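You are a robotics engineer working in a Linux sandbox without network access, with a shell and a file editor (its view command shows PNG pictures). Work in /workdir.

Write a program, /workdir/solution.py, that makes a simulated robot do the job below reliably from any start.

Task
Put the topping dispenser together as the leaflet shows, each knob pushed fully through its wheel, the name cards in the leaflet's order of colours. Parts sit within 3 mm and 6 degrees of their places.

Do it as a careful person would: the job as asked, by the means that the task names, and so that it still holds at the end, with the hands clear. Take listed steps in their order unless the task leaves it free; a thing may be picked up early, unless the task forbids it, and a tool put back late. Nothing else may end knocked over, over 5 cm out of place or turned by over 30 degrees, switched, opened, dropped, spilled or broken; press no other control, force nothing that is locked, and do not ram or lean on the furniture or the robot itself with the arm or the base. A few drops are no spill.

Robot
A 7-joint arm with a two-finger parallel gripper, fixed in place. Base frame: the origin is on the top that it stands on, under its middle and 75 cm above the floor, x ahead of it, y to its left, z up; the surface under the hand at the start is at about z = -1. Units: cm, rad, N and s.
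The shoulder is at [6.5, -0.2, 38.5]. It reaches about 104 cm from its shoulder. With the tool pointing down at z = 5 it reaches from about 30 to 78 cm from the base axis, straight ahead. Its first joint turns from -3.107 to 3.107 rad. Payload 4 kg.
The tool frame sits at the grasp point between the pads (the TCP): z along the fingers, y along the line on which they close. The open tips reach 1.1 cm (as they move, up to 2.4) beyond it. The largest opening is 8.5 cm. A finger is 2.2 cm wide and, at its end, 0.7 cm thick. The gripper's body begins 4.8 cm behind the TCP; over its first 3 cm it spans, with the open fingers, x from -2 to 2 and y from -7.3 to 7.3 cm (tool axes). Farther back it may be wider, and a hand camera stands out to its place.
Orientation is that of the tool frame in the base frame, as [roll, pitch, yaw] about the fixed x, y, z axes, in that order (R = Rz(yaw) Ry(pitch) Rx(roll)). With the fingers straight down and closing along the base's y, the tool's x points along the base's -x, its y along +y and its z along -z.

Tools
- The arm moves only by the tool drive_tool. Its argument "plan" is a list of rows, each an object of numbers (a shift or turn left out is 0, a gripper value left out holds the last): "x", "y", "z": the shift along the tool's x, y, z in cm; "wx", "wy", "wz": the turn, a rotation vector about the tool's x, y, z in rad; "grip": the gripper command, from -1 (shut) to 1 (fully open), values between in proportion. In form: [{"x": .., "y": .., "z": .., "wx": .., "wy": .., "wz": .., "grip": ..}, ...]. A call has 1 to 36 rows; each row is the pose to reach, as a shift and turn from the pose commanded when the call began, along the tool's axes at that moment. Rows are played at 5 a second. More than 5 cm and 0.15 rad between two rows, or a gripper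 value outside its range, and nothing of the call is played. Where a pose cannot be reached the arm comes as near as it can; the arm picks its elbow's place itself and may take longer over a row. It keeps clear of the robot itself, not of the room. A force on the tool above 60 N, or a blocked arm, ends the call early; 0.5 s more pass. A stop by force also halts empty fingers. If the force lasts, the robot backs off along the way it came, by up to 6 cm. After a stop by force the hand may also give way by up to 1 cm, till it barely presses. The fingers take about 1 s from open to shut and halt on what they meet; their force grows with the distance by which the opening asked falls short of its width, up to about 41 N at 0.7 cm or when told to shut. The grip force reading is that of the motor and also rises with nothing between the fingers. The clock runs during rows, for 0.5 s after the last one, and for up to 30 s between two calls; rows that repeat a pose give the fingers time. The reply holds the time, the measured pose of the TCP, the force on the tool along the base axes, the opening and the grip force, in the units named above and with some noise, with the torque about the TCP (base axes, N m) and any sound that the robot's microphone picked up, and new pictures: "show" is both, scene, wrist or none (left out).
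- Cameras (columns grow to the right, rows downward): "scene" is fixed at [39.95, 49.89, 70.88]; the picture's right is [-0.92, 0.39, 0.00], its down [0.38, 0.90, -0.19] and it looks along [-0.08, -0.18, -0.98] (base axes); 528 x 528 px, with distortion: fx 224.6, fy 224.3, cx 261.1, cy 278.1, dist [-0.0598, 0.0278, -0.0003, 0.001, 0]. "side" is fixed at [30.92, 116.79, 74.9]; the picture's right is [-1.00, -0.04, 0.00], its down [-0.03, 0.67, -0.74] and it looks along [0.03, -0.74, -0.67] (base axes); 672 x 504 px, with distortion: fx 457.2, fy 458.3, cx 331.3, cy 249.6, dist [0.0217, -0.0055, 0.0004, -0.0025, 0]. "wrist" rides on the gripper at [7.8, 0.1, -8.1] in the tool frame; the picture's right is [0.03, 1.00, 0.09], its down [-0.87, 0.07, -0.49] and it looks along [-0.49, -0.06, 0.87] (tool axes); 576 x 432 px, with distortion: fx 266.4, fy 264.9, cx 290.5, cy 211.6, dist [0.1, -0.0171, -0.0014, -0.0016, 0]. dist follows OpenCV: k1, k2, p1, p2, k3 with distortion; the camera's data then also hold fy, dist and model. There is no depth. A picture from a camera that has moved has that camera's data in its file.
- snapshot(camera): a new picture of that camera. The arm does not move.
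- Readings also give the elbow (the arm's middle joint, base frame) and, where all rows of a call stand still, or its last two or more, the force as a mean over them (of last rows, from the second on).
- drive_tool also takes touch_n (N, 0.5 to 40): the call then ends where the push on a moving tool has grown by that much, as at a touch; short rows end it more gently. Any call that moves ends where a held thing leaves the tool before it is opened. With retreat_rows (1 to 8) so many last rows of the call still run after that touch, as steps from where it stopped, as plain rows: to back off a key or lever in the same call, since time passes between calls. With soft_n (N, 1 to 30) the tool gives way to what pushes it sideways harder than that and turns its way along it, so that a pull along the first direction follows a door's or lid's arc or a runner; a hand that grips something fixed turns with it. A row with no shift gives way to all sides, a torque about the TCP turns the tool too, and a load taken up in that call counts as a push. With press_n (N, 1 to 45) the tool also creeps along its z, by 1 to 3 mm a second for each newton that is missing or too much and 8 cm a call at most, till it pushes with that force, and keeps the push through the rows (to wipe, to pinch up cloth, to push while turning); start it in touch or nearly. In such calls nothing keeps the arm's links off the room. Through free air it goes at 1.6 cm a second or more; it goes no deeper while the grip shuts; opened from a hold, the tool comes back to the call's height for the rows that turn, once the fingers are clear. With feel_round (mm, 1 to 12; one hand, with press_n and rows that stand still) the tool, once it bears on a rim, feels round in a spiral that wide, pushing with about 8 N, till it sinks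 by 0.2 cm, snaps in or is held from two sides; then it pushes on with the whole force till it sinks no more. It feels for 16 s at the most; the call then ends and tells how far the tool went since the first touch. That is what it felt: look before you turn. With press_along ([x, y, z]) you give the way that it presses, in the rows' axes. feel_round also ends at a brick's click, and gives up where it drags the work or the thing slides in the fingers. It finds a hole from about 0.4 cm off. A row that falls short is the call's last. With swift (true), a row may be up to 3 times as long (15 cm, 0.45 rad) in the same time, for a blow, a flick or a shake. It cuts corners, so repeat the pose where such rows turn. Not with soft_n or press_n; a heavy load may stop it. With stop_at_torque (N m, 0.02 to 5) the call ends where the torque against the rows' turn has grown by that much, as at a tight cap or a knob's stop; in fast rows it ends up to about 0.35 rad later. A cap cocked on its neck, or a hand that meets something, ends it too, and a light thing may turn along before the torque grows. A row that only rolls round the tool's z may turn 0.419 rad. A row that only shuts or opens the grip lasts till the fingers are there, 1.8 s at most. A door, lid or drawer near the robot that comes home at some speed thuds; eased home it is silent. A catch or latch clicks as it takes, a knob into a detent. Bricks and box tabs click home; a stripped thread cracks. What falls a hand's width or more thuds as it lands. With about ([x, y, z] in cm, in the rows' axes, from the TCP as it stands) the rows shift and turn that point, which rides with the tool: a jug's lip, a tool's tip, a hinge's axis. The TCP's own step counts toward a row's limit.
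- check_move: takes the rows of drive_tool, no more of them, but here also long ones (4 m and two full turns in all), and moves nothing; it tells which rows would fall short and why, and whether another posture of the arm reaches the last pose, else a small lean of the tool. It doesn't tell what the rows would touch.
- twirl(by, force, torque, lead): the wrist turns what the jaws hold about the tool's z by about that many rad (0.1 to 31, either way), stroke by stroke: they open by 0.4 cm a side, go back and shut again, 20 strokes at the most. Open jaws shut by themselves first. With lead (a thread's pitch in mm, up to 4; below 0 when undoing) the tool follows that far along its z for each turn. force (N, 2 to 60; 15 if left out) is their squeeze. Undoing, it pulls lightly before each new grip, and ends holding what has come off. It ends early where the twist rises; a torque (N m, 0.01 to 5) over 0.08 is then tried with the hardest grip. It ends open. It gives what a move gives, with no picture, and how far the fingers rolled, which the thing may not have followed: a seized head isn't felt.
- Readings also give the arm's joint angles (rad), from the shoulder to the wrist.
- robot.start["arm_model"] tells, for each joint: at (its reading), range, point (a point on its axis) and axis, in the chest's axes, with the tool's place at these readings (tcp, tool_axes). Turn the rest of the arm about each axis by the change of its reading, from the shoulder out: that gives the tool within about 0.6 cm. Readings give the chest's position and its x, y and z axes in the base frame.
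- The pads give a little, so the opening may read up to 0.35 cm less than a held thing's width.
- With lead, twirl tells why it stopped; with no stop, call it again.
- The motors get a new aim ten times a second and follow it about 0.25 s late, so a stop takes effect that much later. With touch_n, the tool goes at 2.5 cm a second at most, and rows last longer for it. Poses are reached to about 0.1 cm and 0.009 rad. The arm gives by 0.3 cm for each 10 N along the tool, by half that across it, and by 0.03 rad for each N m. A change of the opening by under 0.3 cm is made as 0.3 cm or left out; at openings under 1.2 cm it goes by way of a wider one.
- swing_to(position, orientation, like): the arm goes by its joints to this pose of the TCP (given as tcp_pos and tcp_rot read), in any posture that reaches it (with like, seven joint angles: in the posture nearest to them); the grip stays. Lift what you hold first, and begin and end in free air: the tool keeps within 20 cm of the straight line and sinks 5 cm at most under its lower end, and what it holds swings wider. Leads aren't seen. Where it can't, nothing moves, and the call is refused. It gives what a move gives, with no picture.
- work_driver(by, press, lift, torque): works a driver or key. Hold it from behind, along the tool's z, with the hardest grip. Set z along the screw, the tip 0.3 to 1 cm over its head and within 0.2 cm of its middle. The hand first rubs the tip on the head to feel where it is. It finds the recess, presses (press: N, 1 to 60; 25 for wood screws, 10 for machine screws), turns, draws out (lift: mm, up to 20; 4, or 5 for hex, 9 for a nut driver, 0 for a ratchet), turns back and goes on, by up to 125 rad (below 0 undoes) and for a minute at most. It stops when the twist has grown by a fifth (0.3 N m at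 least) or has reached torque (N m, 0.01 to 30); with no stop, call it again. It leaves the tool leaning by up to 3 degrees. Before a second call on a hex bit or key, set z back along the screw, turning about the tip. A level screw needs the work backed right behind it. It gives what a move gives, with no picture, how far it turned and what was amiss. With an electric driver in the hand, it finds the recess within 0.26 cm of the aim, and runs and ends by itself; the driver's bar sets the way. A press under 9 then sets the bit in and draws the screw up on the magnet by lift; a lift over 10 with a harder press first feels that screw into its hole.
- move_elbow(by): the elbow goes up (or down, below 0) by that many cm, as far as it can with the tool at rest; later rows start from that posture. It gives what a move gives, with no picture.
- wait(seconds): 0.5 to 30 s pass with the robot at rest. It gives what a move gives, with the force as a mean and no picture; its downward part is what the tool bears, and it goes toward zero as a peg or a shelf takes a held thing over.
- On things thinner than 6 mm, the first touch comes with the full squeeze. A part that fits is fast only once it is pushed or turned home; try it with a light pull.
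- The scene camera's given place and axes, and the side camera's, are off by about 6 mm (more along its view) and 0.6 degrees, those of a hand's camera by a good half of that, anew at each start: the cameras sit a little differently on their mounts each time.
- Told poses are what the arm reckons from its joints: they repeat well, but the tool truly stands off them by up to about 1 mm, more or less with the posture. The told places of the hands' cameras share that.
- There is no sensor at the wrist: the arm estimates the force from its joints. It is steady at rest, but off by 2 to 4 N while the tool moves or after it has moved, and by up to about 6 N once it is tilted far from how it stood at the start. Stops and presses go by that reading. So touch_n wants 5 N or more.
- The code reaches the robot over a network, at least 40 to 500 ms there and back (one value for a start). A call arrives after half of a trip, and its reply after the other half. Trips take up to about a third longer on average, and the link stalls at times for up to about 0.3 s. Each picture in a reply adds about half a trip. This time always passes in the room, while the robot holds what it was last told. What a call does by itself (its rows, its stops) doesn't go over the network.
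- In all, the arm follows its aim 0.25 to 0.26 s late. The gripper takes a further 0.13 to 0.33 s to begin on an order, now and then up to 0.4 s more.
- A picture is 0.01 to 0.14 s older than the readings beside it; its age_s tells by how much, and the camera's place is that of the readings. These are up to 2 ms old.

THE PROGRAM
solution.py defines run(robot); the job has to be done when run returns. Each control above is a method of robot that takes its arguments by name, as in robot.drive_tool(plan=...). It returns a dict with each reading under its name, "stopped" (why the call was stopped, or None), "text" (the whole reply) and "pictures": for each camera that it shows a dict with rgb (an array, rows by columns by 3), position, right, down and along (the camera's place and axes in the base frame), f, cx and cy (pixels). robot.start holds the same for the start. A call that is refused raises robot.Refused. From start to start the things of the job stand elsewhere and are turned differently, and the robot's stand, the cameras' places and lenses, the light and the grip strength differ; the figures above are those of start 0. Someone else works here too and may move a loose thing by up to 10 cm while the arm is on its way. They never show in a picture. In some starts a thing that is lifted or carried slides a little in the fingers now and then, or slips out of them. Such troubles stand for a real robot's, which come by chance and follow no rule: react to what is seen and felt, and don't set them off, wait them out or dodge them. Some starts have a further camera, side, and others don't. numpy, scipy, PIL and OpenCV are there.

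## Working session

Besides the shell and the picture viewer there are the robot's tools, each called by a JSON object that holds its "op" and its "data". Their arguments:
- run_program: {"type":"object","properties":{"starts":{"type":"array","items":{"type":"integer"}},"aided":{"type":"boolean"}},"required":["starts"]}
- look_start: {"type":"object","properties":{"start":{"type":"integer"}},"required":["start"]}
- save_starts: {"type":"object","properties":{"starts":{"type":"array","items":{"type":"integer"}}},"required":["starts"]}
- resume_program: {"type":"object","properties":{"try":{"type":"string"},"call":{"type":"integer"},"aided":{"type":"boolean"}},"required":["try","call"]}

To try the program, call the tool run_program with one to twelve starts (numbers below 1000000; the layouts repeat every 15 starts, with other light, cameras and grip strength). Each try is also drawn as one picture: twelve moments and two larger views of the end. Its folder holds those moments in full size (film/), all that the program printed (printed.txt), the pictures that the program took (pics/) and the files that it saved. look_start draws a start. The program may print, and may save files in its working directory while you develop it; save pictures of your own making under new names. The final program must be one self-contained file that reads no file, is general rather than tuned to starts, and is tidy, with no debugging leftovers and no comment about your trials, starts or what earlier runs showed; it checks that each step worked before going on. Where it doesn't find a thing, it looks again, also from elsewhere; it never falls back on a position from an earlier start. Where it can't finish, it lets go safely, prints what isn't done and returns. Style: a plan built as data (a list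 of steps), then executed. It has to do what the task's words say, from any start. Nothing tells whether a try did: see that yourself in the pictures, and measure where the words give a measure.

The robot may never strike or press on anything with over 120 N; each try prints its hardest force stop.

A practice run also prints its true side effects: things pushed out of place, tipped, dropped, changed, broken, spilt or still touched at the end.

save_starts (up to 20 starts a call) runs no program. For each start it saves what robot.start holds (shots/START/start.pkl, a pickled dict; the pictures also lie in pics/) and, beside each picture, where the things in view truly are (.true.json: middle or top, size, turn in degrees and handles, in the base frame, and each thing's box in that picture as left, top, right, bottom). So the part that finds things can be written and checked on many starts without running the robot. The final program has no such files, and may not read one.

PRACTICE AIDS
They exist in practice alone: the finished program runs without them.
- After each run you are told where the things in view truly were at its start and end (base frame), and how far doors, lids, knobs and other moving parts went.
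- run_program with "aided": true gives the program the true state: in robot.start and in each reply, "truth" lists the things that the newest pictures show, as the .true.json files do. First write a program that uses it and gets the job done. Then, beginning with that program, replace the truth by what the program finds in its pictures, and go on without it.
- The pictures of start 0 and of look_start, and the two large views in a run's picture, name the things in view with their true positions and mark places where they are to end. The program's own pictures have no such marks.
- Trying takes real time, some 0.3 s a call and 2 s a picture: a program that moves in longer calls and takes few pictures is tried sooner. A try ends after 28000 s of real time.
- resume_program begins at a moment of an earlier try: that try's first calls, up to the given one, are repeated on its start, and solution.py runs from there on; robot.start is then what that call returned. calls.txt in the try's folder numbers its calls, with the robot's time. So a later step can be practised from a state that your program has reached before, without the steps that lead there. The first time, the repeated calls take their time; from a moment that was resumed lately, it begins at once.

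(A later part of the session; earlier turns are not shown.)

```bash
cd /workdir; ls; wc -l src/*.py dev/*.py; ls runs | tail -20; cat solution.py
```

```text
dev
pics
runs
shots
solution.py
src
start0
v
   103 src/a_base.py
   109 src/b_shape.py
   116 src/c_parts.py
   283 src/d_view.py
   119 src/e_arm.py
   133 src/f_kinds.py
   134 src/g_bench.py
    82 src/h_hand.py
   114 src/i_survey.py
    66 src/j_choice.py
   147 src/k_job.py
     9 src/l_run.py
    36 dev/ba.py
    56 dev/geo.py
    64 dev/harness.py
    33 dev/kin.py
   119 dev/lib.py
    14 dev/m1.py
    14 dev/m2.py
    13 dev/m3.py
    15 dev/m4.py
     9 dev/mont.py
    45 dev/mv.py
    33 dev/t1.py
     8 dev/t10.py
    33 dev/t2.py
    10 dev/t3.py
     3 dev/t4.py
     7 dev/t5.py
    11 dev/t6.py
    15 dev/t7.py
    31 dev/t8.py
    26 dev/t9.py
  2010 total
009_start16
009_start17
009_start18
010_start0
010_start1
010_start2
010_start3
010_start4
010_start5
010_start6
010_start7
011_start0
011_start1
011_start4
011_start5
011_start8
011_start9
012_start10
012_start12
012_start7
import sys
sys.path.insert(0,'/workdir/dev')
from harness import *
def run(robot):
  r=Proxy(robot); B=Bench(); h=r.hand=Hand(r,B); S=Survey(h); instrument(r)
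  try:
    S.take_stock(); colours=S.read_colours(); r.say(colours); F=Fitter(h)
    for k,step in enumerate(make_plan(colours)):
        r.say('STEP',k,step); save_state(h,f'step{k}',colours=colours,n=r.n)
        F.do(step)
  except Exception as e:
    r.say(traceback.format_exc()); print(repr(e)); h.look()
```

```bash
cd /workdir; cat src/a_base.py src/b_shape.py src/c_parts.py
```

```text
import contextlib
import functools
import itertools
import math
from dataclasses import dataclass, field

import cv2
import numpy as np
from scipy.spatial import ConvexHull
from scipy.spatial.distance import cdist
from scipy.spatial.transform import Rotation

# ----------------------------------------------------------------------------------------------
# Rigid transforms (4 x 4, cm)
# ----------------------------------------------------------------------------------------------

X, Y, Z = np.eye(3)
DEG = math.pi / 180


def rotation(vector):
    return cv2.Rodrigues(np.array(vector, float))[0]


def rotation_vector(matrix):
    return Rotation.from_matrix(matrix).as_rotvec()


def frame(position=(0, 0, 0), axes=None):
    pose = np.eye(4)
    pose[:3, 3] = position
    if axes is not None:
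        pose[:3, :3] = axes
    return pose


def shift(x=0.0, y=0.0, z=0.0):
    return frame((x, y, z))


def turn(axis, angle):
    return frame(axes=rotation(np.asarray(axis) * angle))


def inverse(pose):
    return frame(-pose[:3, :3].T @ pose[:3, 3], pose[:3, :3].T)


def apply(pose, points):
    return np.asarray(points, float) @ pose[:3, :3].T + pose[:3, 3]


def nudged(pose, step):
    """The pose after a small shift and turn along its own axes."""
    return pose @ frame(step[:3], rotation(step[3:]))


def difference(pose, other):
    """The shift and turn, along the axes of pose, that lead to other."""
    between = inverse(pose) @ other
    return np.r_[between[:3, 3], rotation_vector(between[:3, :3])]


def adjoint(pose):
    """Maps a small shift and turn along a pose's own axes to the same motion along its parent's."""
    axes = pose[:3, :3]
    return np.block([[axes, np.cross(pose[:3, 3], axes.T).T], [np.zeros((3, 3)), axes]])


def apart(pose, other):
    step = difference(pose, other)
    return np.linalg.norm(step[:3]), np.linalg.norm(step[3:])


def moved(pose, offset):
    return frame(pose[:3, 3] + offset, pose[:3, :3])


def heading(pose):
    return math.atan2(pose[1, 0], pose[0, 0])


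def wrapped(angle, period=2 * math.pi):
    return (angle + period / 2) % period - period / 2


def tilt(tool):
    """The angle between the fingers and straight down."""
    return math.acos(np.clip(-tool[2, 2], -1, 1))


def turns(axis, count):
    return [turn(axis, 2 * math.pi * k / count) for k in range(count)]


def unit(vector):
    return vector / np.maximum(np.linalg.norm(vector, axis=-1, keepdims=True), 1e-12)


def orthonormal(axes):
    left, _, right = np.linalg.svd(axes)
    return left @ right


# ----------------------------------------------------------------------------------------------
# Shapes: unions of convex pieces, each with its rough colour
# ----------------------------------------------------------------------------------------------

NOTHING, MATT, SHINY, CLEAR, VAGUE = range(5)


class Piece:
    """The convex hull of some corners. A clear piece tints what is behind it; a vague one only hides it."""

    def __init__(self, corners, colour=(0, 0, 0), finish=MATT):
        self.corners, self.colour, self.finish = np.array(corners, float), np.array(colour, float), finish
        planes = ConvexHull(self.corners).equations
        self.planes = planes[np.unique(planes.round(4) + 0.0, axis=0, return_index=True)[1]]

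    def edges(self):
        on_face = np.abs(self.corners @ self.planes[:, :3].T + self.planes[:, 3]) < 1e-4
        shared = on_face.astype(int) @ on_face.T
        return [(self.corners[i], self.corners[j]) for i, j in zip(*np.nonzero(np.triu(shared, 1) >= 2))]

    def placed(self, pose):
        return Piece(apply(pose, self.corners), self.colour, self.finish)


def span(extent):
    return (-extent, extent) if np.isscalar(extent) else extent


def box(x, y, z, *look, **kind):
    return Piece(list(itertools.product(span(x), span(y), span(z))), *look, **kind)


def loft(axis, sections, *look, **kind):
    """The hull of outlines that lie across the axis with that index, given as (outline, place) pairs."""
    return Piece([np.insert(np.array(point, float), axis, place) for outline, place in sections for point in outline],
                 *look, **kind)


def prism(outline, axis, extent, *look, **kind):
    return loft(axis, [(outline, end) for end in span(extent)], *look, **kind)


def polygon(radius, sides):
    angles = np.arange(sides) * 2 * math.pi / sides
    return radius * np.c_[np.cos(angles), np.sin(angles)]


def rounded(half_x, half_y, radius):
    return [(arc + (half_x - radius, half_y - radius)) * signs
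            for signs in itertools.product((1, -1), (1, -1)) for arc in polygon(radius, 8)[:3]]


def turned(pieces, axis, count):
    return [piece.placed(pose) for pose in turns(axis, count) for piece in pieces]


def mirrored(pieces, *axes):
    for axis in axes:
        pieces = pieces + [piece.placed(frame(axes=np.eye(3) - 2 * np.outer(axis, axis))) for piece in pieces]
    return pieces


class Shape:
    """Pieces, with points along their edges."""

    def __init__(self, pieces, spacing=1.0):
        self.pieces = pieces
        self.corners = np.vstack([piece.corners for piece in pieces])
        self.low, self.high = self.corners.min(0), self.corners.max(0)
        self.middle, self.radius = (self.low + self.high) / 2, np.linalg.norm(self.high - self.low) / 2
        self.planes = np.vstack([piece.planes for piece in pieces]).astype(np.float32)
        self.first = np.cumsum([0] + [len(piece.planes) for piece in pieces[:-1]])
        self.colours = np.array([piece.colour for piece in pieces])
        self.finishes = np.array([piece.finish for piece in pieces])
        points, tangents = [np.zeros((0, 3))], [np.zeros((0, 3))]
        for a, b in (edge for piece in pieces if piece.finish != VAGUE for edge in piece.edges()):
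            count = int(np.linalg.norm(b - a) / spacing + 0.75)
            points.append(a + np.outer((np.arange(count) + 0.5) / max(count, 1), b - a))
            tangents.append(np.tile(unit(b - a), (count, 1)))
        points = np.vstack(points)
        keep = self.distance(points) > -0.02
        self.points, self.tangents = points[keep], np.vstack(tangents)[keep]
        self.skin = np.vstack([self.points, self.corners])

    def distance(self, points):
        """A lower bound of each point's distance from the shape, below 0 inside it."""
        heights = self.planes[:, :3] @ points.astype(np.float32).T + self.planes[:, 3:]
        return np.maximum.reduceat(heights, self.first).min(0)

    def gap(self, other, pose, most):
        """The room between this shape and another at a pose in its frame, up to most."""
        for shape, points in ((self, apply(pose, other.skin)), (other, apply(inverse(pose), self.skin))):
            near = ((points > shape.low - most) & (points < shape.high + most)).all(1)
            most = shape.distance(points[near]).min(initial=most)
        return most

    def cast(self, origin, rays):
        """For each ray the range of its first solid hit, the piece and normal there, and that of a clear hit."""
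        rate = self.planes[:, :3] @ rays.astype(np.float32).T + np.float32(1e-9)
        reach = -(self.planes[:, :3] @ origin + self.planes[:, 3]).astype(np.float32)[:, None] / rate
        entries = np.where(rate < 0, reach, -np.inf)
        enter = np.maximum.reduceat(entries, self.first)
        leave = np.minimum.reduceat(np.where(rate > 0, reach, np.inf), self.first)
        ranges = np.where((enter < leave) & (enter > 0), enter, np.inf)
        veil = ranges[self.finishes == CLEAR].min(0, initial=np.inf)
        ranges[self.finishes == CLEAR] = np.inf
        nearest = ranges.min(0)
        return nearest, ranges.argmin(0), self.planes[(entries == nearest).argmax(0), :3], veil

# ----------------------------------------------------------------------------------------------
# The things of the job. Each stands on z = 0 of its own frame, or has its axis along y.
# In the stand's frame the origin is under the middle hole and the front is towards -y.
# ----------------------------------------------------------------------------------------------

TABLE, TINT = np.array([0.66, 0.78, 0.68]), np.array([0.38, 0.49, 0.48])
BLACK, DARK, GREY = (0.07, 0.07, 0.07), (0.29, 0.29, 0.31), (0.7, 0.71, 0.75)
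STEEL, WHITE, GLASS = (0.82, 0.82, 0.85), (0.9, 0.89, 0.88), (0.56, 0.65, 0.7)
RED, BLUE = (0.75, 0.2, 0.15), (0.42, 0.57, 0.75)
CARD_COLOURS = {"orange": (0.9, 0.55, 0.25), "purple": (0.6, 0.3, 0.75), "teal": (0.25, 0.65, 0.65)}

PITCH, STAND_FLOOR, STAND_TOP, RAIL_TOP, SLOT_Y = 10.5, 0.55, 8.6, 7.78, -6.39
CHUTE_TOP, SPIGOT, AXLE_HEIGHT = 6.6, 1.6, 5.1
HOPPER_TOP, COLLAR_DEPTH, LIP = 11.5, 0.7, 0.8
KNOB_TIP, KNOB_SHOULDER, KNOB_HEAD = 4.35, -1.35, -3.38
LEAFLET_PAGE = shift(z=0.48) @ turn(X, 60 * DEG)
LEAFLET_STRIPS = [(4.9, 2.05, 0), (10.5, 2.05, 0), (16.2, 2.05, 0)]


def stand_shape():
    def strip(y, z, half_gap, *look):
        return mirrored([box((PITCH + half_gap, 17), y, z, *look), box((half_gap, PITCH - half_gap), y, z, *look)], X)

    top, rail, slot, inside = (7.76, STAND_TOP), (6.3, RAIL_TOP), (SLOT_Y - 0.26, SLOT_Y + 0.26), (STAND_FLOOR, 7.76)
    return Shape([box(17, (-7.12, 4.57), (0.08, STAND_FLOOR), BLACK), box(15.2, (3.2, 4.57), inside, DARK)]
                 + mirrored([box((15.2, 17), (-5.45, 4.57), inside, DARK)], X)
                 + [box(17, (1.7, 4.57), top, DARK), box(17, (-4.49, -1.7), top, DARK)] + strip(1.7, top, 2.2, DARK)
                 + [box(17, (-7.12, slot[0]), rail, STEEL, SHINY), box(17, (slot[1], -4.49), rail, STEEL, SHINY),
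                    box(17, slot, (6.3, 6.4), BLACK)] + strip(slot, rail, 2.88, STEEL, SHINY), 0.5)


def catcher_shape():
    sides = [box(14.2, (5.3, 5.6), (0, 1.6), WHITE), box((14.55, 14.85), 4.95, (0, 1.6), WHITE)]
    return Shape([prism(rounded(14.8, 5.55, 0.8), 2, (0, 0.25), WHITE)] + mirrored(sides[:1], Y)
                 + mirrored(sides[1:], X), 0.6)


def chute_shape():
    walls = (SPIGOT, CHUTE_TOP)
    cheek = prism([(2.42, 3), (2.42, 6.3), (1.5, 6.3), (0.86, 5.4), (0.86, 3)], 1, (2.0, 2.5), GREY)
    return Shape(mirrored([box((2.5, 2.8), 2.8, walls, GREY)], X) + mirrored([cheek], X, Y)
                 + mirrored([box(2.5, (2.5, 2.8), walls, GREY), box(0.86, (2.0, 2.5), (3, 4.24), GREY)], Y)
                 + [box(2.5, 2.5, (SPIGOT, 2), (0.35, 0.35, 0.37)), box(1.7, 1.2, (2, 2.01), BLACK),
                    box(2.1, 1.6, (0, SPIGOT), GREY)], 0.3)


def wheel_shape():
    return Shape([prism(polygon(0.84, 12), 1, 2.4, RED), prism(polygon(0.52, 6), 1, 2.41, BLACK)]
                 + turned([box((0.7, 2.3), 1.85, 0.11, RED)], Y, 6), 0.3)


def knob_shape():
    shaft = [(polygon(0.5, 6), KNOB_SHOULDER), (polygon(0.5, 6), KNOB_TIP - 0.7), (polygon(0.23, 6), KNOB_TIP)]
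    return Shape([prism(polygon(1.62, 24), 1, (-4.35, -2.4), (0.17, 0.17, 0.17)), loft(1, shaft, STEEL, SHINY),
                  prism(polygon(0.68, 12), 1, (-2.4, KNOB_SHOULDER), (0.17, 0.17, 0.17))], 0.2)


def hopper_shape():
    funnel = [([(-3.23, 3.23), (3.23, 3.23), (2.4, 2.4), (-2.4, 2.4)], 1.15),
              ([(-4.3, 4.3), (4.3, 4.3), (4, 4), (-4, 4)], 3.5)]
    return Shape(turned([loft(2, funnel, finish=CLEAR), box(4.0, (4.0, 4.3), (3.5, HOPPER_TOP - 0.03), finish=CLEAR),
                         box(3.9, (4.0, 4.3), (HOPPER_TOP - 0.02, HOPPER_TOP), GLASS),
                         box(3.23, (2.9, 3.23), (0, COLLAR_DEPTH), BLACK),
                         box(3.23, (2.4, 3.23), (COLLAR_DEPTH, 1.14), BLACK)], Z, 4), 0.4)


def lid_shape():
    return Shape([prism(rounded(4.4, 4.4, 0.6), 2, (LIP, 1.3), DARK), box(3.9, 3.9, (0, LIP), DARK),
                  prism(polygon(1.2, 12), 2, (1.3, 3.1), DARK), prism(polygon(1.08, 12), 2, (3.1, 3.3), STEEL)], 0.4)


def card_shape(colour):
    return Shape([box(2.8, 0.2, (0, 3.4), colour)], 0.2)


def tray_shape():
    return Shape([box(11.5, (-12.2, -1), (0, 0.6), BLUE), box(11.5, 1, (0, 1.7), BLUE),
                  box(10.5, (-4.9, -4), (0.6, 1.8), BLUE)], 0.8)


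def on_leaflet(pieces):
    return [piece.placed(LEAFLET_PAGE) for piece in pieces]


def leaflet_shape(x=20.7, y=(0, 30.2)):
    return Shape(on_leaflet([box(x, y, (-0.2, 0), WHITE, SHINY), box((1.3, 19.7), (3.1, 8), (0, 0.01), DARK)]), 0.8)


def tip_reach(opening):
    """How far the fingertips stand beyond the TCP."""
    return 1.1 + math.sqrt(32.66 - (opening / 2 - 0.62) ** 2) - math.sqrt(32.66 - (4.25 - 0.62) ** 2)


def fingers(opening):
    tip, half = tip_reach(opening), opening / 2
    pad = [(x * side, tip - z) for side in (-1, 1) for x, z in ((1.1, 3.75), (1.1, 0.45), (0.65, 0))]
    back = [(half + 0.65, tip - 0.4), (half + 1.35, tip - 1.1), (half + 1.35, tip - 4), (half + 0.65, tip - 4)]
    link = [(half - 0.1, tip - 3.8), (half + 1.4, tip - 3.8), (half + 3.1, tip - 4.6), (6.3 + half / 4.25, -7.5),
            (6.3 + half / 4.25, -9.5), (0.3, -9.5)]
    return mirrored([prism(pad, 1, (half, half + 0.65), (0.2, 0.2, 0.2)), prism(back, 0, 1.1, finish=VAGUE),
                     prism(link, 0, 2, finish=VAGUE)], Y) + [box(2, 4, (-11, -4.8), finish=VAGUE)]


@functools.lru_cache(maxsize=None)
def finger_shape(opening):
    return Shape(fingers(opening), 0.25)


@functools.lru_cache(maxsize=None)
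def hand_shape(opening):
    """The fingers, the gripper's body, its cameras and the wrist."""
    return Shape([Piece(piece.corners) for piece in fingers(opening)]
                 + [prism(polygon(4.0, 8), 2, (-16, -8.8)), prism(polygon(5.0, 8), 2, (-35, -16)),
                    box((3, 10.3), 1.8, (-12.5, -8.3)), box((3.5, 8), 4.6, (-17.5, -14.3)),
                    box((-5.3, -2.9), 2, (-12.6, -8.8))], 1.2)
```

```bash
cd /workdir; cat src/d_view.py src/e_arm.py
```

```text
# ----------------------------------------------------------------------------------------------
# Pictures, and finding shapes in them
# ----------------------------------------------------------------------------------------------

class Camera:
    """A camera's error of mounting: its true pose is its told pose times pose."""

    def __init__(self):
        self.pose = np.eye(4)


class Body:
    """A shape at a pose, which is given in the frame of what it rides on, else in the base frame."""

    def __init__(self, shape, pose, on=None):
        self.shape, self.pose, self.on = shape, pose, on

    @property
    def place(self):
        return self.pose if self.on is None else self.on.place @ self.pose

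    def ride(self, carrier):
        """Stays where it is, but from now on moves with a carrier, or with none."""
        self.pose, self.on = self.place if carrier is None else inverse(carrier.place) @ self.place, carrier


def told_pose(picture):
    return frame(picture["position"], orthonormal(np.array([picture["right"], picture["down"], picture["along"]]).T))


class View:
    def __init__(self, picture, camera, riders=()):
        self.told, self.camera, self.riders = told_pose(picture), camera, list(riders)
        self.focal = np.array([picture["f"], picture.get("fy", picture["f"])])
        self.centre = np.array([picture["cx"], picture["cy"]])
        self.dist = np.array(picture.get("dist", np.zeros(5)), float)
        self.rgb = np.ascontiguousarray(picture["rgb"], np.uint8)
        self.size = np.array(self.rgb.shape[1::-1])

    @property
    def pose(self):
        return self.told @ self.camera.pose

    def levelled(self):
        """The picture, scaled so that the commonest bright greenish colour becomes the table's."""
        colours = cv2.blur(self.rgb, (5, 5))[::6, ::6].reshape(-1, 3) + 1.0
        logs = np.log(colours)
        features = np.c_[logs[:, 1] / 0.2, (logs[:, 1] - logs[:, 0]) / 0.03, (logs[:, 1] - logs[:, 2]) / 0.03]
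        weights = np.clip(logs[:, 1] - logs[:, 0], 1e-3, 0.1) * colours[:, 1] ** 2
        nearness = np.exp(-0.5 * cdist(features[::13], features, "sqeuclidean")) * weights
        likeliest = nearness[nearness.sum(1).argmax()]
        return cv2.GaussianBlur(self.rgb * np.float32(TABLE * likeliest.sum() / (likeliest @ colours)), (0, 0), 0.8)

    def pixels(self, local):
        """Where points given in the camera's frame show; far outside if they don't."""
        depth = np.maximum(local[..., 2], 1e-3)
        x, y = local[..., 0] / depth, local[..., 1] / depth
        r2 = x * x + y * y
        k1, k2, p1, p2, k3 = self.dist
        gain = 1 + r2 * (k1 + r2 * (k2 + r2 * k3))
        bent = np.stack([x * gain + 2 * p1 * x * y + p2 * (r2 + 2 * x * x),
                         y * gain + p1 * (r2 + 2 * y * y) + 2 * p2 * x * y], -1)
        return np.where((r2 < 2.6)[..., None], bent * self.focal + self.centre, -1000.0)

    def project(self, points):
        return self.pixels(apply(inverse(self.pose), points))

    def shows(self, pixels, margin=3):
        return ((pixels >= margin) & (pixels < self.size - 1 - margin)).all(-1)

    def trace(self, rays, bodies):
        """The range, expected colour and finish of what lies along rays (base frame)."""
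        eye = self.pose[:3, 3]
        ranges, veils, colours = np.full(len(rays), 1e3), np.full(len(rays), 1e3), np.tile(TABLE, (len(rays), 1))
        finishes = np.full(len(rays), NOTHING)
        for body in bodies:
            pose, shape = body.place, body.shape
            towards = apply(pose, shape.middle) - eye
            near = np.flatnonzero(towards @ towards - np.maximum(rays @ towards, 0) ** 2 < shape.radius ** 2)
            if len(near):
                reach, piece, normal, veil = shape.cast(apply(inverse(pose), eye), rays[near] @ pose[:3, :3])
                first = reach < ranges[near]
                light = 0.55 + 0.45 * np.clip(normal[first] @ pose[2, :3], 0, 1)
                hit, piece = near[first], piece[first]
                ranges[hit], finishes[hit] = reach[first], shape.finishes[piece]
                colours[hit] = shape.colours[piece] * light[:, None]
                veils[near] = np.minimum(veils[near], veil)
        tinted = veils < ranges
        colours[tinted] = 0.4 * colours[tinted] + 0.6 * TINT
        return ranges, colours, np.where(tinted & (finishes == NOTHING), CLEAR, finishes)

    def share_seen(self, points, bodies=()):
        """The share of some points that are in the picture and not hidden."""
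        sight = points - self.pose[:3, 3]
        ranges = self.trace(unit(sight), [*bodies, *self.riders])[0]
        return np.mean(self.shows(self.project(points)) & (ranges > np.linalg.norm(sight, axis=1) - 1))

    def expect(self, points, bodies):
        """The colour and finish that should show in line with a grid of points."""
        _, colours, finishes = self.trace(unit(points.reshape(-1, 3) - self.pose[:3, 3]), bodies)
        return colours.reshape(points.shape).astype(np.float32), finishes.reshape(points.shape[:-1])


def sample(image, pixels):
    pixels = pixels.astype(np.float32)
    return cv2.remap(image, pixels[..., 0], pixels[..., 1], cv2.INTER_LINEAR, borderMode=cv2.BORDER_REPLICATE)


def vivid(colours):
    """Colours with their hue stressed, since shade changes it less than brightness."""
    return 2.5 * colours - 1.5 * colours.mean(-1, keepdims=True)


def matches(view, body, yaws, slide, others):
    """Turns a body about the vertical and slides it by up to slide cm; returns the best (score, pose) pairs."""
    cell = max(0.28, body.shape.radius / 24)
    rim, room = round(1.0 / cell), math.ceil(slide / cell)
    ticks = np.arange(-room - rim - int(body.shape.radius / cell), room + rim + int(body.shape.radius / cell) + 1) * cell
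    middle = apply(body.place, body.shape.middle)
    points = middle + np.stack([*np.meshgrid(ticks, ticks), np.zeros((len(ticks),) * 2)], -1)
    pixels = view.project(points)
    known, finishes = view.expect(points, list(others) + view.riders)
    seen = vivid(sample(view.levelled, pixels) - known)
    seen[(finishes == VAGUE) | ~view.shows(pixels)] = 0
    seen += np.random.default_rng(0).normal(0, 0.03, seen.shape).astype(np.float32)
    best, best_yaw = np.zeros((2 * room + 1,) * 2, np.float32), np.zeros((2 * room + 1,) * 2)
    for yaw in yaws:
        trial = Body(body.shape, frame(middle) @ turn(Z, yaw) @ moved(body.place, -middle))
        colours, finishes = view.expect(points[room:-room, room:-room], [trial])
        mask = cv2.dilate(np.uint8(finishes != NOTHING), np.ones((2 * rim + 1,) * 2, np.uint8))
        left, top, width, height = cv2.boundingRect(mask)
        cut = np.s_[top:top + height, left:left + width]
        score = cv2.matchTemplate(seen[top:top + height + 2 * room, left:left + width + 2 * room],
                                  vivid(cv2.GaussianBlur(colours, (0, 0), 0.7))[cut], cv2.TM_CCOEFF_NORMED,
                                  mask=mask[cut])
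        best_yaw[score > best] = yaw
        best = np.fmax(best, score)
    peaks = np.argwhere((best == cv2.dilate(best, np.ones((9, 9), np.uint8))) & (best > 0.3))
    return [(float(best[row, column]), frame(middle + ((column - room) * cell, (row - room) * cell, 0))
             @ turn(Z, best_yaw[row, column]) @ moved(body.place, -middle)) for row, column in peaks]


class Outline:
    """The edge points of a body that a view should show, with the colour step expected at each."""

    def __init__(self, view, body, others, most=400):
        self.view, self.body = view, body
        self.points, self.tangents = body.shape.points, body.shape.tangents
        local, pixels, normals = self.locate()
        inside = np.flatnonzero(view.shows(pixels))
        local, normals = local[inside], normals[inside]
        across = np.c_[normals, np.zeros(len(local))] * local[:, 2:] * 0.6 / view.focal[0]
        rays = unit(np.vstack([local + across, local - across])) @ view.pose[:3, :3].T
        scene = [body] + [other for other in [*others, *view.riders] if other is not body]
        ranges, colours, finishes = (np.stack(np.split(part, 2)) for part in view.trace(rays, scene))
        step = colours[0] - colours[1]
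        contrast, shiny = np.linalg.norm(vivid(step), axis=1), (finishes == SHINY).any(0)
        unhidden = ranges.min(0, initial=1e3) > 0.988 * np.linalg.norm(local, axis=1) - 0.05
        keep = np.flatnonzero(unhidden & (finishes != VAGUE).all(0) & (contrast > np.where(shiny, 0.1, 0.2)))
        if len(keep) > most:
            keep = keep[np.linspace(0, len(keep) - 1, most).astype(int)]
        self.points, self.tangents, self.step = self.points[inside[keep]], self.tangents[inside[keep]], unit(step[keep])
        glassy = (finishes.min(0, initial=VAGUE) == NOTHING) & (finishes.max(0, initial=NOTHING) == CLEAR)
        self.either_way, self.found = (shiny & (contrast < 0.7) | glassy)[keep], pixels[inside[keep]]

    def locate(self):
        to_camera = inverse(self.view.pose) @ self.body.place
        local = apply(to_camera, self.points)
        pixels = self.view.pixels(local)
        along = unit(self.view.pixels(local + 0.01 * self.tangents @ to_camera[:3, :3].T) - pixels)
        return local, pixels, along[:, ::-1] * (1, -1)

    def profiles(self, reach):
        """The colours across each point, every half pixel, and how well they step as expected."""
        _, pixels, normals = self.locate()
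        spots = pixels[:, None] + np.arange(-reach - 3, reach + 3.01, 0.5)[:, None] * normals[:, None]
        colours = sum(sample(self.view.rgb, spots + slide * normals[:, None, ::-1] * (1, -1)).astype(np.float32)
                      for slide in (-1, 0, 1)) / 3
        slope = cv2.filter2D(colours, -1, np.array([[-1, -3, -3, 0, 3, 3, 1]]) / 12.0)[:, 5:-5]
        slope = np.where(self.either_way[:, None], np.linalg.norm(slope, axis=2) - 1.5,
                         np.einsum("nkc,nc->nk", slope, self.step))
        before, here, after = slope[:, :-2], slope[:, 1:-1], slope[:, 2:]
        return colours, np.where((here > before) & (here >= after) & (here > 3), here, 0)

    def search(self, reach):
        """Finds for each point the likeliest step within reach (pixels); sets found and strength."""
        _, pixels, normals = self.locate()
        colours, steps = self.profiles(reach)
        rows, offsets = np.arange(len(pixels)), np.arange(-reach, reach + 0.01, 0.5)
        best = (np.sqrt(steps) * np.exp(-0.5 * (offsets / (0.7 * reach)) ** 2)).argmax(1)
        self.strength = np.minimum(steps[rows, best] / 12, 1)
        # A lens blurs light itself, so the middle of a step is taken from the squares of the values.
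        rises = np.diff(colours[rows[:, None], best[:, None] + np.arange(13)] ** 2, axis=1)
        rises = np.maximum(np.einsum("nkc,nc->nk", rises, unit(rises[:, 3:-3].sum(1))), 1e-6)
        ticks, middle = np.arange(-2.75, 3, 0.5), np.zeros(len(rows))
        for _ in range(4):
            weights = rises * np.exp(-0.5 * ((ticks - middle[:, None]) / 1.2) ** 2)
            middle = weights @ ticks / weights.sum(1)
        self.found = pixels + np.where(self.strength > 0, offsets[best] + middle, 0)[:, None] * normals

    def residuals(self):
        """Misses in pixels, and their derivatives by the body's pose and by the camera's."""
        local, pixels, normals = self.locate()
        flat = local[:, :2] / local[:, 2:]
        gain = self.view.focal[0] / local[:, 2:] * (1 + 2 * self.view.dist[0] * (flat ** 2).sum(1, keepdims=True))
        by_local = gain * np.c_[normals, -(normals * flat).sum(1)]
        by_point = by_local @ (inverse(self.view.pose) @ self.body.place)[:3, :3]
        return (((self.found - pixels) * normals).sum(1), np.c_[by_point, np.cross(self.points, by_point)],
                -np.c_[by_local, np.cross(local, by_local)])

    def agreement(self):
        """How many points lie on an edge of the picture."""
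        self.search(2)
        return float((np.minimum(2 * self.strength, 1) * (np.abs(self.residuals()[0]) < 1.2)).sum())


class Belief:
    """Where a body or camera is thought to be, and by how much it may be off, along and about some frame's axes."""

    def __init__(self, thing, cm, degrees, about=None):
        self.thing, self.pose = thing, thing.pose
        spread = np.r_[np.broadcast_to(cm, 3), np.broadcast_to(degrees, 3) * DEG]
        self.root = (np.eye(6) if about is None else adjoint(inverse(about) @ thing.pose)) / spread[:, None]


DRAWS = np.vstack([np.zeros(6), np.random.default_rng(0).normal(size=(1500, 6))])


def seek(views, belief, others, reach=14):
    """Moves a body to the best of many poses drawn from a belief. Returns the share of edge points that it suits."""
    body, rates, merits = belief.thing, [np.zeros((0, 6))], [np.zeros((0, 4 * reach + 1))]
    for outline in (Outline(view, body, others, 300 // len(views)) for view in views):
        if len(outline.points):
            rates.append(outline.residuals()[1])
            merits.append(np.sqrt(np.minimum(outline.profiles(reach)[1] / 12, 1)))
    spread, best = np.linalg.inv(belief.root), np.zeros(6)
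    rates, merits = np.float32(2 * np.vstack(rates) @ spread), np.pad(np.vstack(merits), ((0, 0), (6, 6)))
    for scale, count, slack in ((1.0, 1500, 5), (0.3, 500, 3), (0.1, 200, 3)):
        table = np.float32(np.max([np.roll(merits, k, 1) * (1 - (k / (slack + 1)) ** 2) for k in range(-slack, slack + 1)], 0))
        draws = best + scale * DRAWS[:count]
        columns = np.clip(rates @ np.float32(draws.T) + (2 * reach + 6.5), 0, table.shape[1] - 1).astype(np.int32)
        shares = np.take_along_axis(table, columns, 1).sum(0) / (len(table) + 10)
        best = draws[(shares - 0.004 * (draws ** 2).sum(1)).argmax()]
    body.pose = nudged(body.pose, spread @ best)
    return shares.max()


def fit(sightings, beliefs, others=(), reaches=(3, 2.5, 2)):
    """Moves the things of the beliefs till the bodies' edges meet those in the views.

    sightings: pairs of a view and a body. Returns the share of edge points that agree.
    """
    slots = {id(belief.thing): slice(6 * k, 6 * k + 6) for k, belief in enumerate(beliefs)}
    outlines = []
    for stage, reach in enumerate(reaches):
        if stage in (0, len(reaches) - 2):
            outlines = [Outline(view, body, others) for view, body in sightings]
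            outlines = [outline for outline in outlines if len(outline.points)]
        for outline in outlines:
            outline.search(reach)
        for _ in range(2):
            normal, pull = np.zeros((6 * len(beliefs),) * 2), np.zeros(6 * len(beliefs))
            for belief in beliefs:
                slot, information = slots[id(belief.thing)], belief.root.T @ belief.root
                normal[slot, slot] += information
                pull[slot] += information @ difference(belief.thing.pose, belief.pose)
            for outline in outlines:
                miss, by_body, by_camera = outline.residuals()
                jacobian = np.zeros((len(miss), len(pull)))
                by_carrier = by_body @ adjoint(inverse(outline.body.pose))
                for thing, part in ((outline.body, by_body), (outline.body.on, by_carrier),
                                    (outline.view.camera, by_camera)):
                    if id(thing) in slots:
                        jacobian[:, slots[id(thing)]] = part
                weight = 0.3 * outline.strength / (1 + (miss / (0.35 * reach)) ** 2)
                normal += jacobian.T @ (jacobian * weight[:, None])
                pull += jacobian.T @ (miss * weight)
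            step = np.linalg.solve(normal, pull)
            for belief in beliefs:
                belief.thing.pose = nudged(belief.thing.pose, step[slots[id(belief.thing)]])
    return sum(outline.agreement() for outline in outlines) / (sum(len(outline.points) for outline in outlines) + 10)

# ----------------------------------------------------------------------------------------------
# The arm
# ----------------------------------------------------------------------------------------------

SHOULDER = np.array([6.0, 0.0, 38.5])
UPPER_ARM, FOREARM, WRIST_TO_TCP = 42.1, 31.4, 30.95
FULL_OPENING = 8.5
POINTING_DOWN = turn(X, math.pi)


class Trouble(Exception):
    """Something didn't go as planned; the step is tried again."""


class Dropped(Trouble):
    pass


def joints_for(pose):
    """Joints 1, 2, 4, 5, 6 and 7 for a tool pose with the elbow up, whatever their ranges."""
    out = pose[:3, 3] - WRIST_TO_TCP * pose[:3, 2] - SHOULDER
    stretch, base = np.linalg.norm(out), math.atan2(out[1], out[0])
    elbow = math.acos(max(min((stretch ** 2 - UPPER_ARM ** 2 - FOREARM ** 2) / (2 * UPPER_ARM * FOREARM), 1), -1))
    lift = math.acos(out[2] / stretch) - math.atan2(FOREARM * math.sin(elbow), UPPER_ARM + FOREARM * math.cos(elbow))
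    wrist = rotation(-Y * (lift + elbow)) @ rotation(-Z * base) @ pose[:3, :3] * (-1, -1, 1)
    return np.array([base, lift, elbow, -math.atan2(wrist[1, 2], wrist[0, 2]), math.acos(min(wrist[2, 2], 1)),
                     -math.atan2(wrist[2, 1], -wrist[2, 0])])


def pose_for(joints):
    base, lift, elbow, roll, bend, spin = joints
    return (frame(SHOULDER) @ turn(Z, base) @ turn(Y, lift) @ shift(z=UPPER_ARM) @ turn(Y, elbow) @ shift(z=FOREARM)
            @ turn(Z, -roll) @ turn(Y, bend) @ turn(Z, math.pi - spin) @ shift(z=WRIST_TO_TCP))


def strain(joints):
    """How near a posture is to the ends of the joints' ranges; infinite beyond them."""
    base, lift, elbow, roll, bend, spin = joints
    if not (abs(base) < 2.5 and 0.25 < elbow < 2.49 and abs(roll) < 1.6 and 0.2 < bend < 1.97 and abs(spin) < 2.93
            and UPPER_ARM * math.sin(lift) + FOREARM * math.sin(lift + elbow) > 14):
        return math.inf
    return (max(abs(spin) - 2.4, 0) * 2 + max(0.5 - elbow, 0) * 2 + max(elbow - 2.35, 0) * 4
            + max(bend - 1.75, 0) * 3 + max(0.5 - bend, 0) * 3)


def steps_between(pose, goal, longest):
    """Poses along the straight way to a goal, no further apart than a row may be."""
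    step = difference(pose, goal)
    count = math.ceil(max(np.linalg.norm(step[:3]) / longest, np.linalg.norm(step[3:]) / 0.14, 1))
    return [nudged(pose, step * (k + 1) / count) for k in range(count)]


def sweep(joints, goal):
    """Poses along the way on which all joints move evenly."""
    count = math.ceil(max(np.abs(goal - joints) @ (14, 14, 10, 6, 6, 3), 1))
    return [pose_for(between) for between in np.linspace(joints, goal, count + 1)[1:]]


class Arm:
    def __init__(self, robot):
        self.robot, self.grip = robot, 1.0
        self.note(robot.start)

    def note(self, reply):
        self.pose = frame(reply["tcp_pos"], Rotation.from_euler("xyz", reply["tcp_rot"]).as_matrix())
        self.opening, self.joints = reply["gripper_width"], np.array(reply["joint angles"])
        self.stopped, self.reply = reply["stopped"], reply
        if "left the tool" in (self.stopped or ""):
            raise Dropped("it slipped out of the fingers")

    def follow(self, way, longest=4.5, rest=0, **options):
        """Drives through the poses of a way and rests for some rows. False if it was stopped."""
        poses = [self.pose]
        for goal in way:
            poses += steps_between(poses[-1], goal, longest)
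        poses = poses[1:] + poses[-1:] * rest
        while poses:
            rows = [difference(self.pose, pose) for pose in poses[:36]]
            rows = list(itertools.takewhile(lambda row: np.linalg.norm(row[3:]) < 2.9, rows))
            plan = [dict(zip(("x", "y", "z", "wx", "wy", "wz"), map(float, row)), grip=self.grip) for row in rows]
            self.note(self.robot.drive_tool(plan=plan, **options))
            if self.stopped:
                return False
            reached, poses = poses[len(rows) - 1], poses[len(rows):]
            if apart(self.pose, reached)[0] > 2.5:
                return False
            poses = steps_between(self.pose, poses[0], longest) + poses[1:] if poses else []
        return True

    def open_to(self, cm):
        """Sets the opening that the next rows ask for."""
        self.grip = float(np.clip(2 * cm / FULL_OPENING - 1, -1, 1))

    def set_opening(self, cm):
        self.open_to(cm)
        self.note(self.robot.drive_tool(plan=[dict(grip=self.grip)] * 2))

    @property
    def posture(self):
        """The joints of the present pose as if the elbow were up, wound as the wrist truly is."""
        joints = joints_for(self.pose)
        joints[5] = self.joints[6] + wrapped(joints[5] - self.joints[6])
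        return joints

    def swing(self, goal):
        """Goes to a pose with all joints moving evenly and the elbow up. False if it was stopped."""
        first, last = self.posture, joints_for(goal)
        count = math.ceil(abs(last[0] - first[0]) / 1.2 + 0.01)
        for joints in np.linspace(first, last, count + 1)[1:]:
            pose = pose_for(joints)
            try:
                self.note(self.robot.swing_to(position=pose[:3, 3].tolist(), like=np.insert(joints, 2, 0).tolist(),
                                              orientation=Rotation.from_matrix(pose[:3, :3]).as_euler("xyz").tolist()))
            except self.robot.Refused:
                self.follow(sweep(self.posture, joints))
            if self.stopped or apart(self.pose, pose)[0] > 1.5:
                return False
        return True
```

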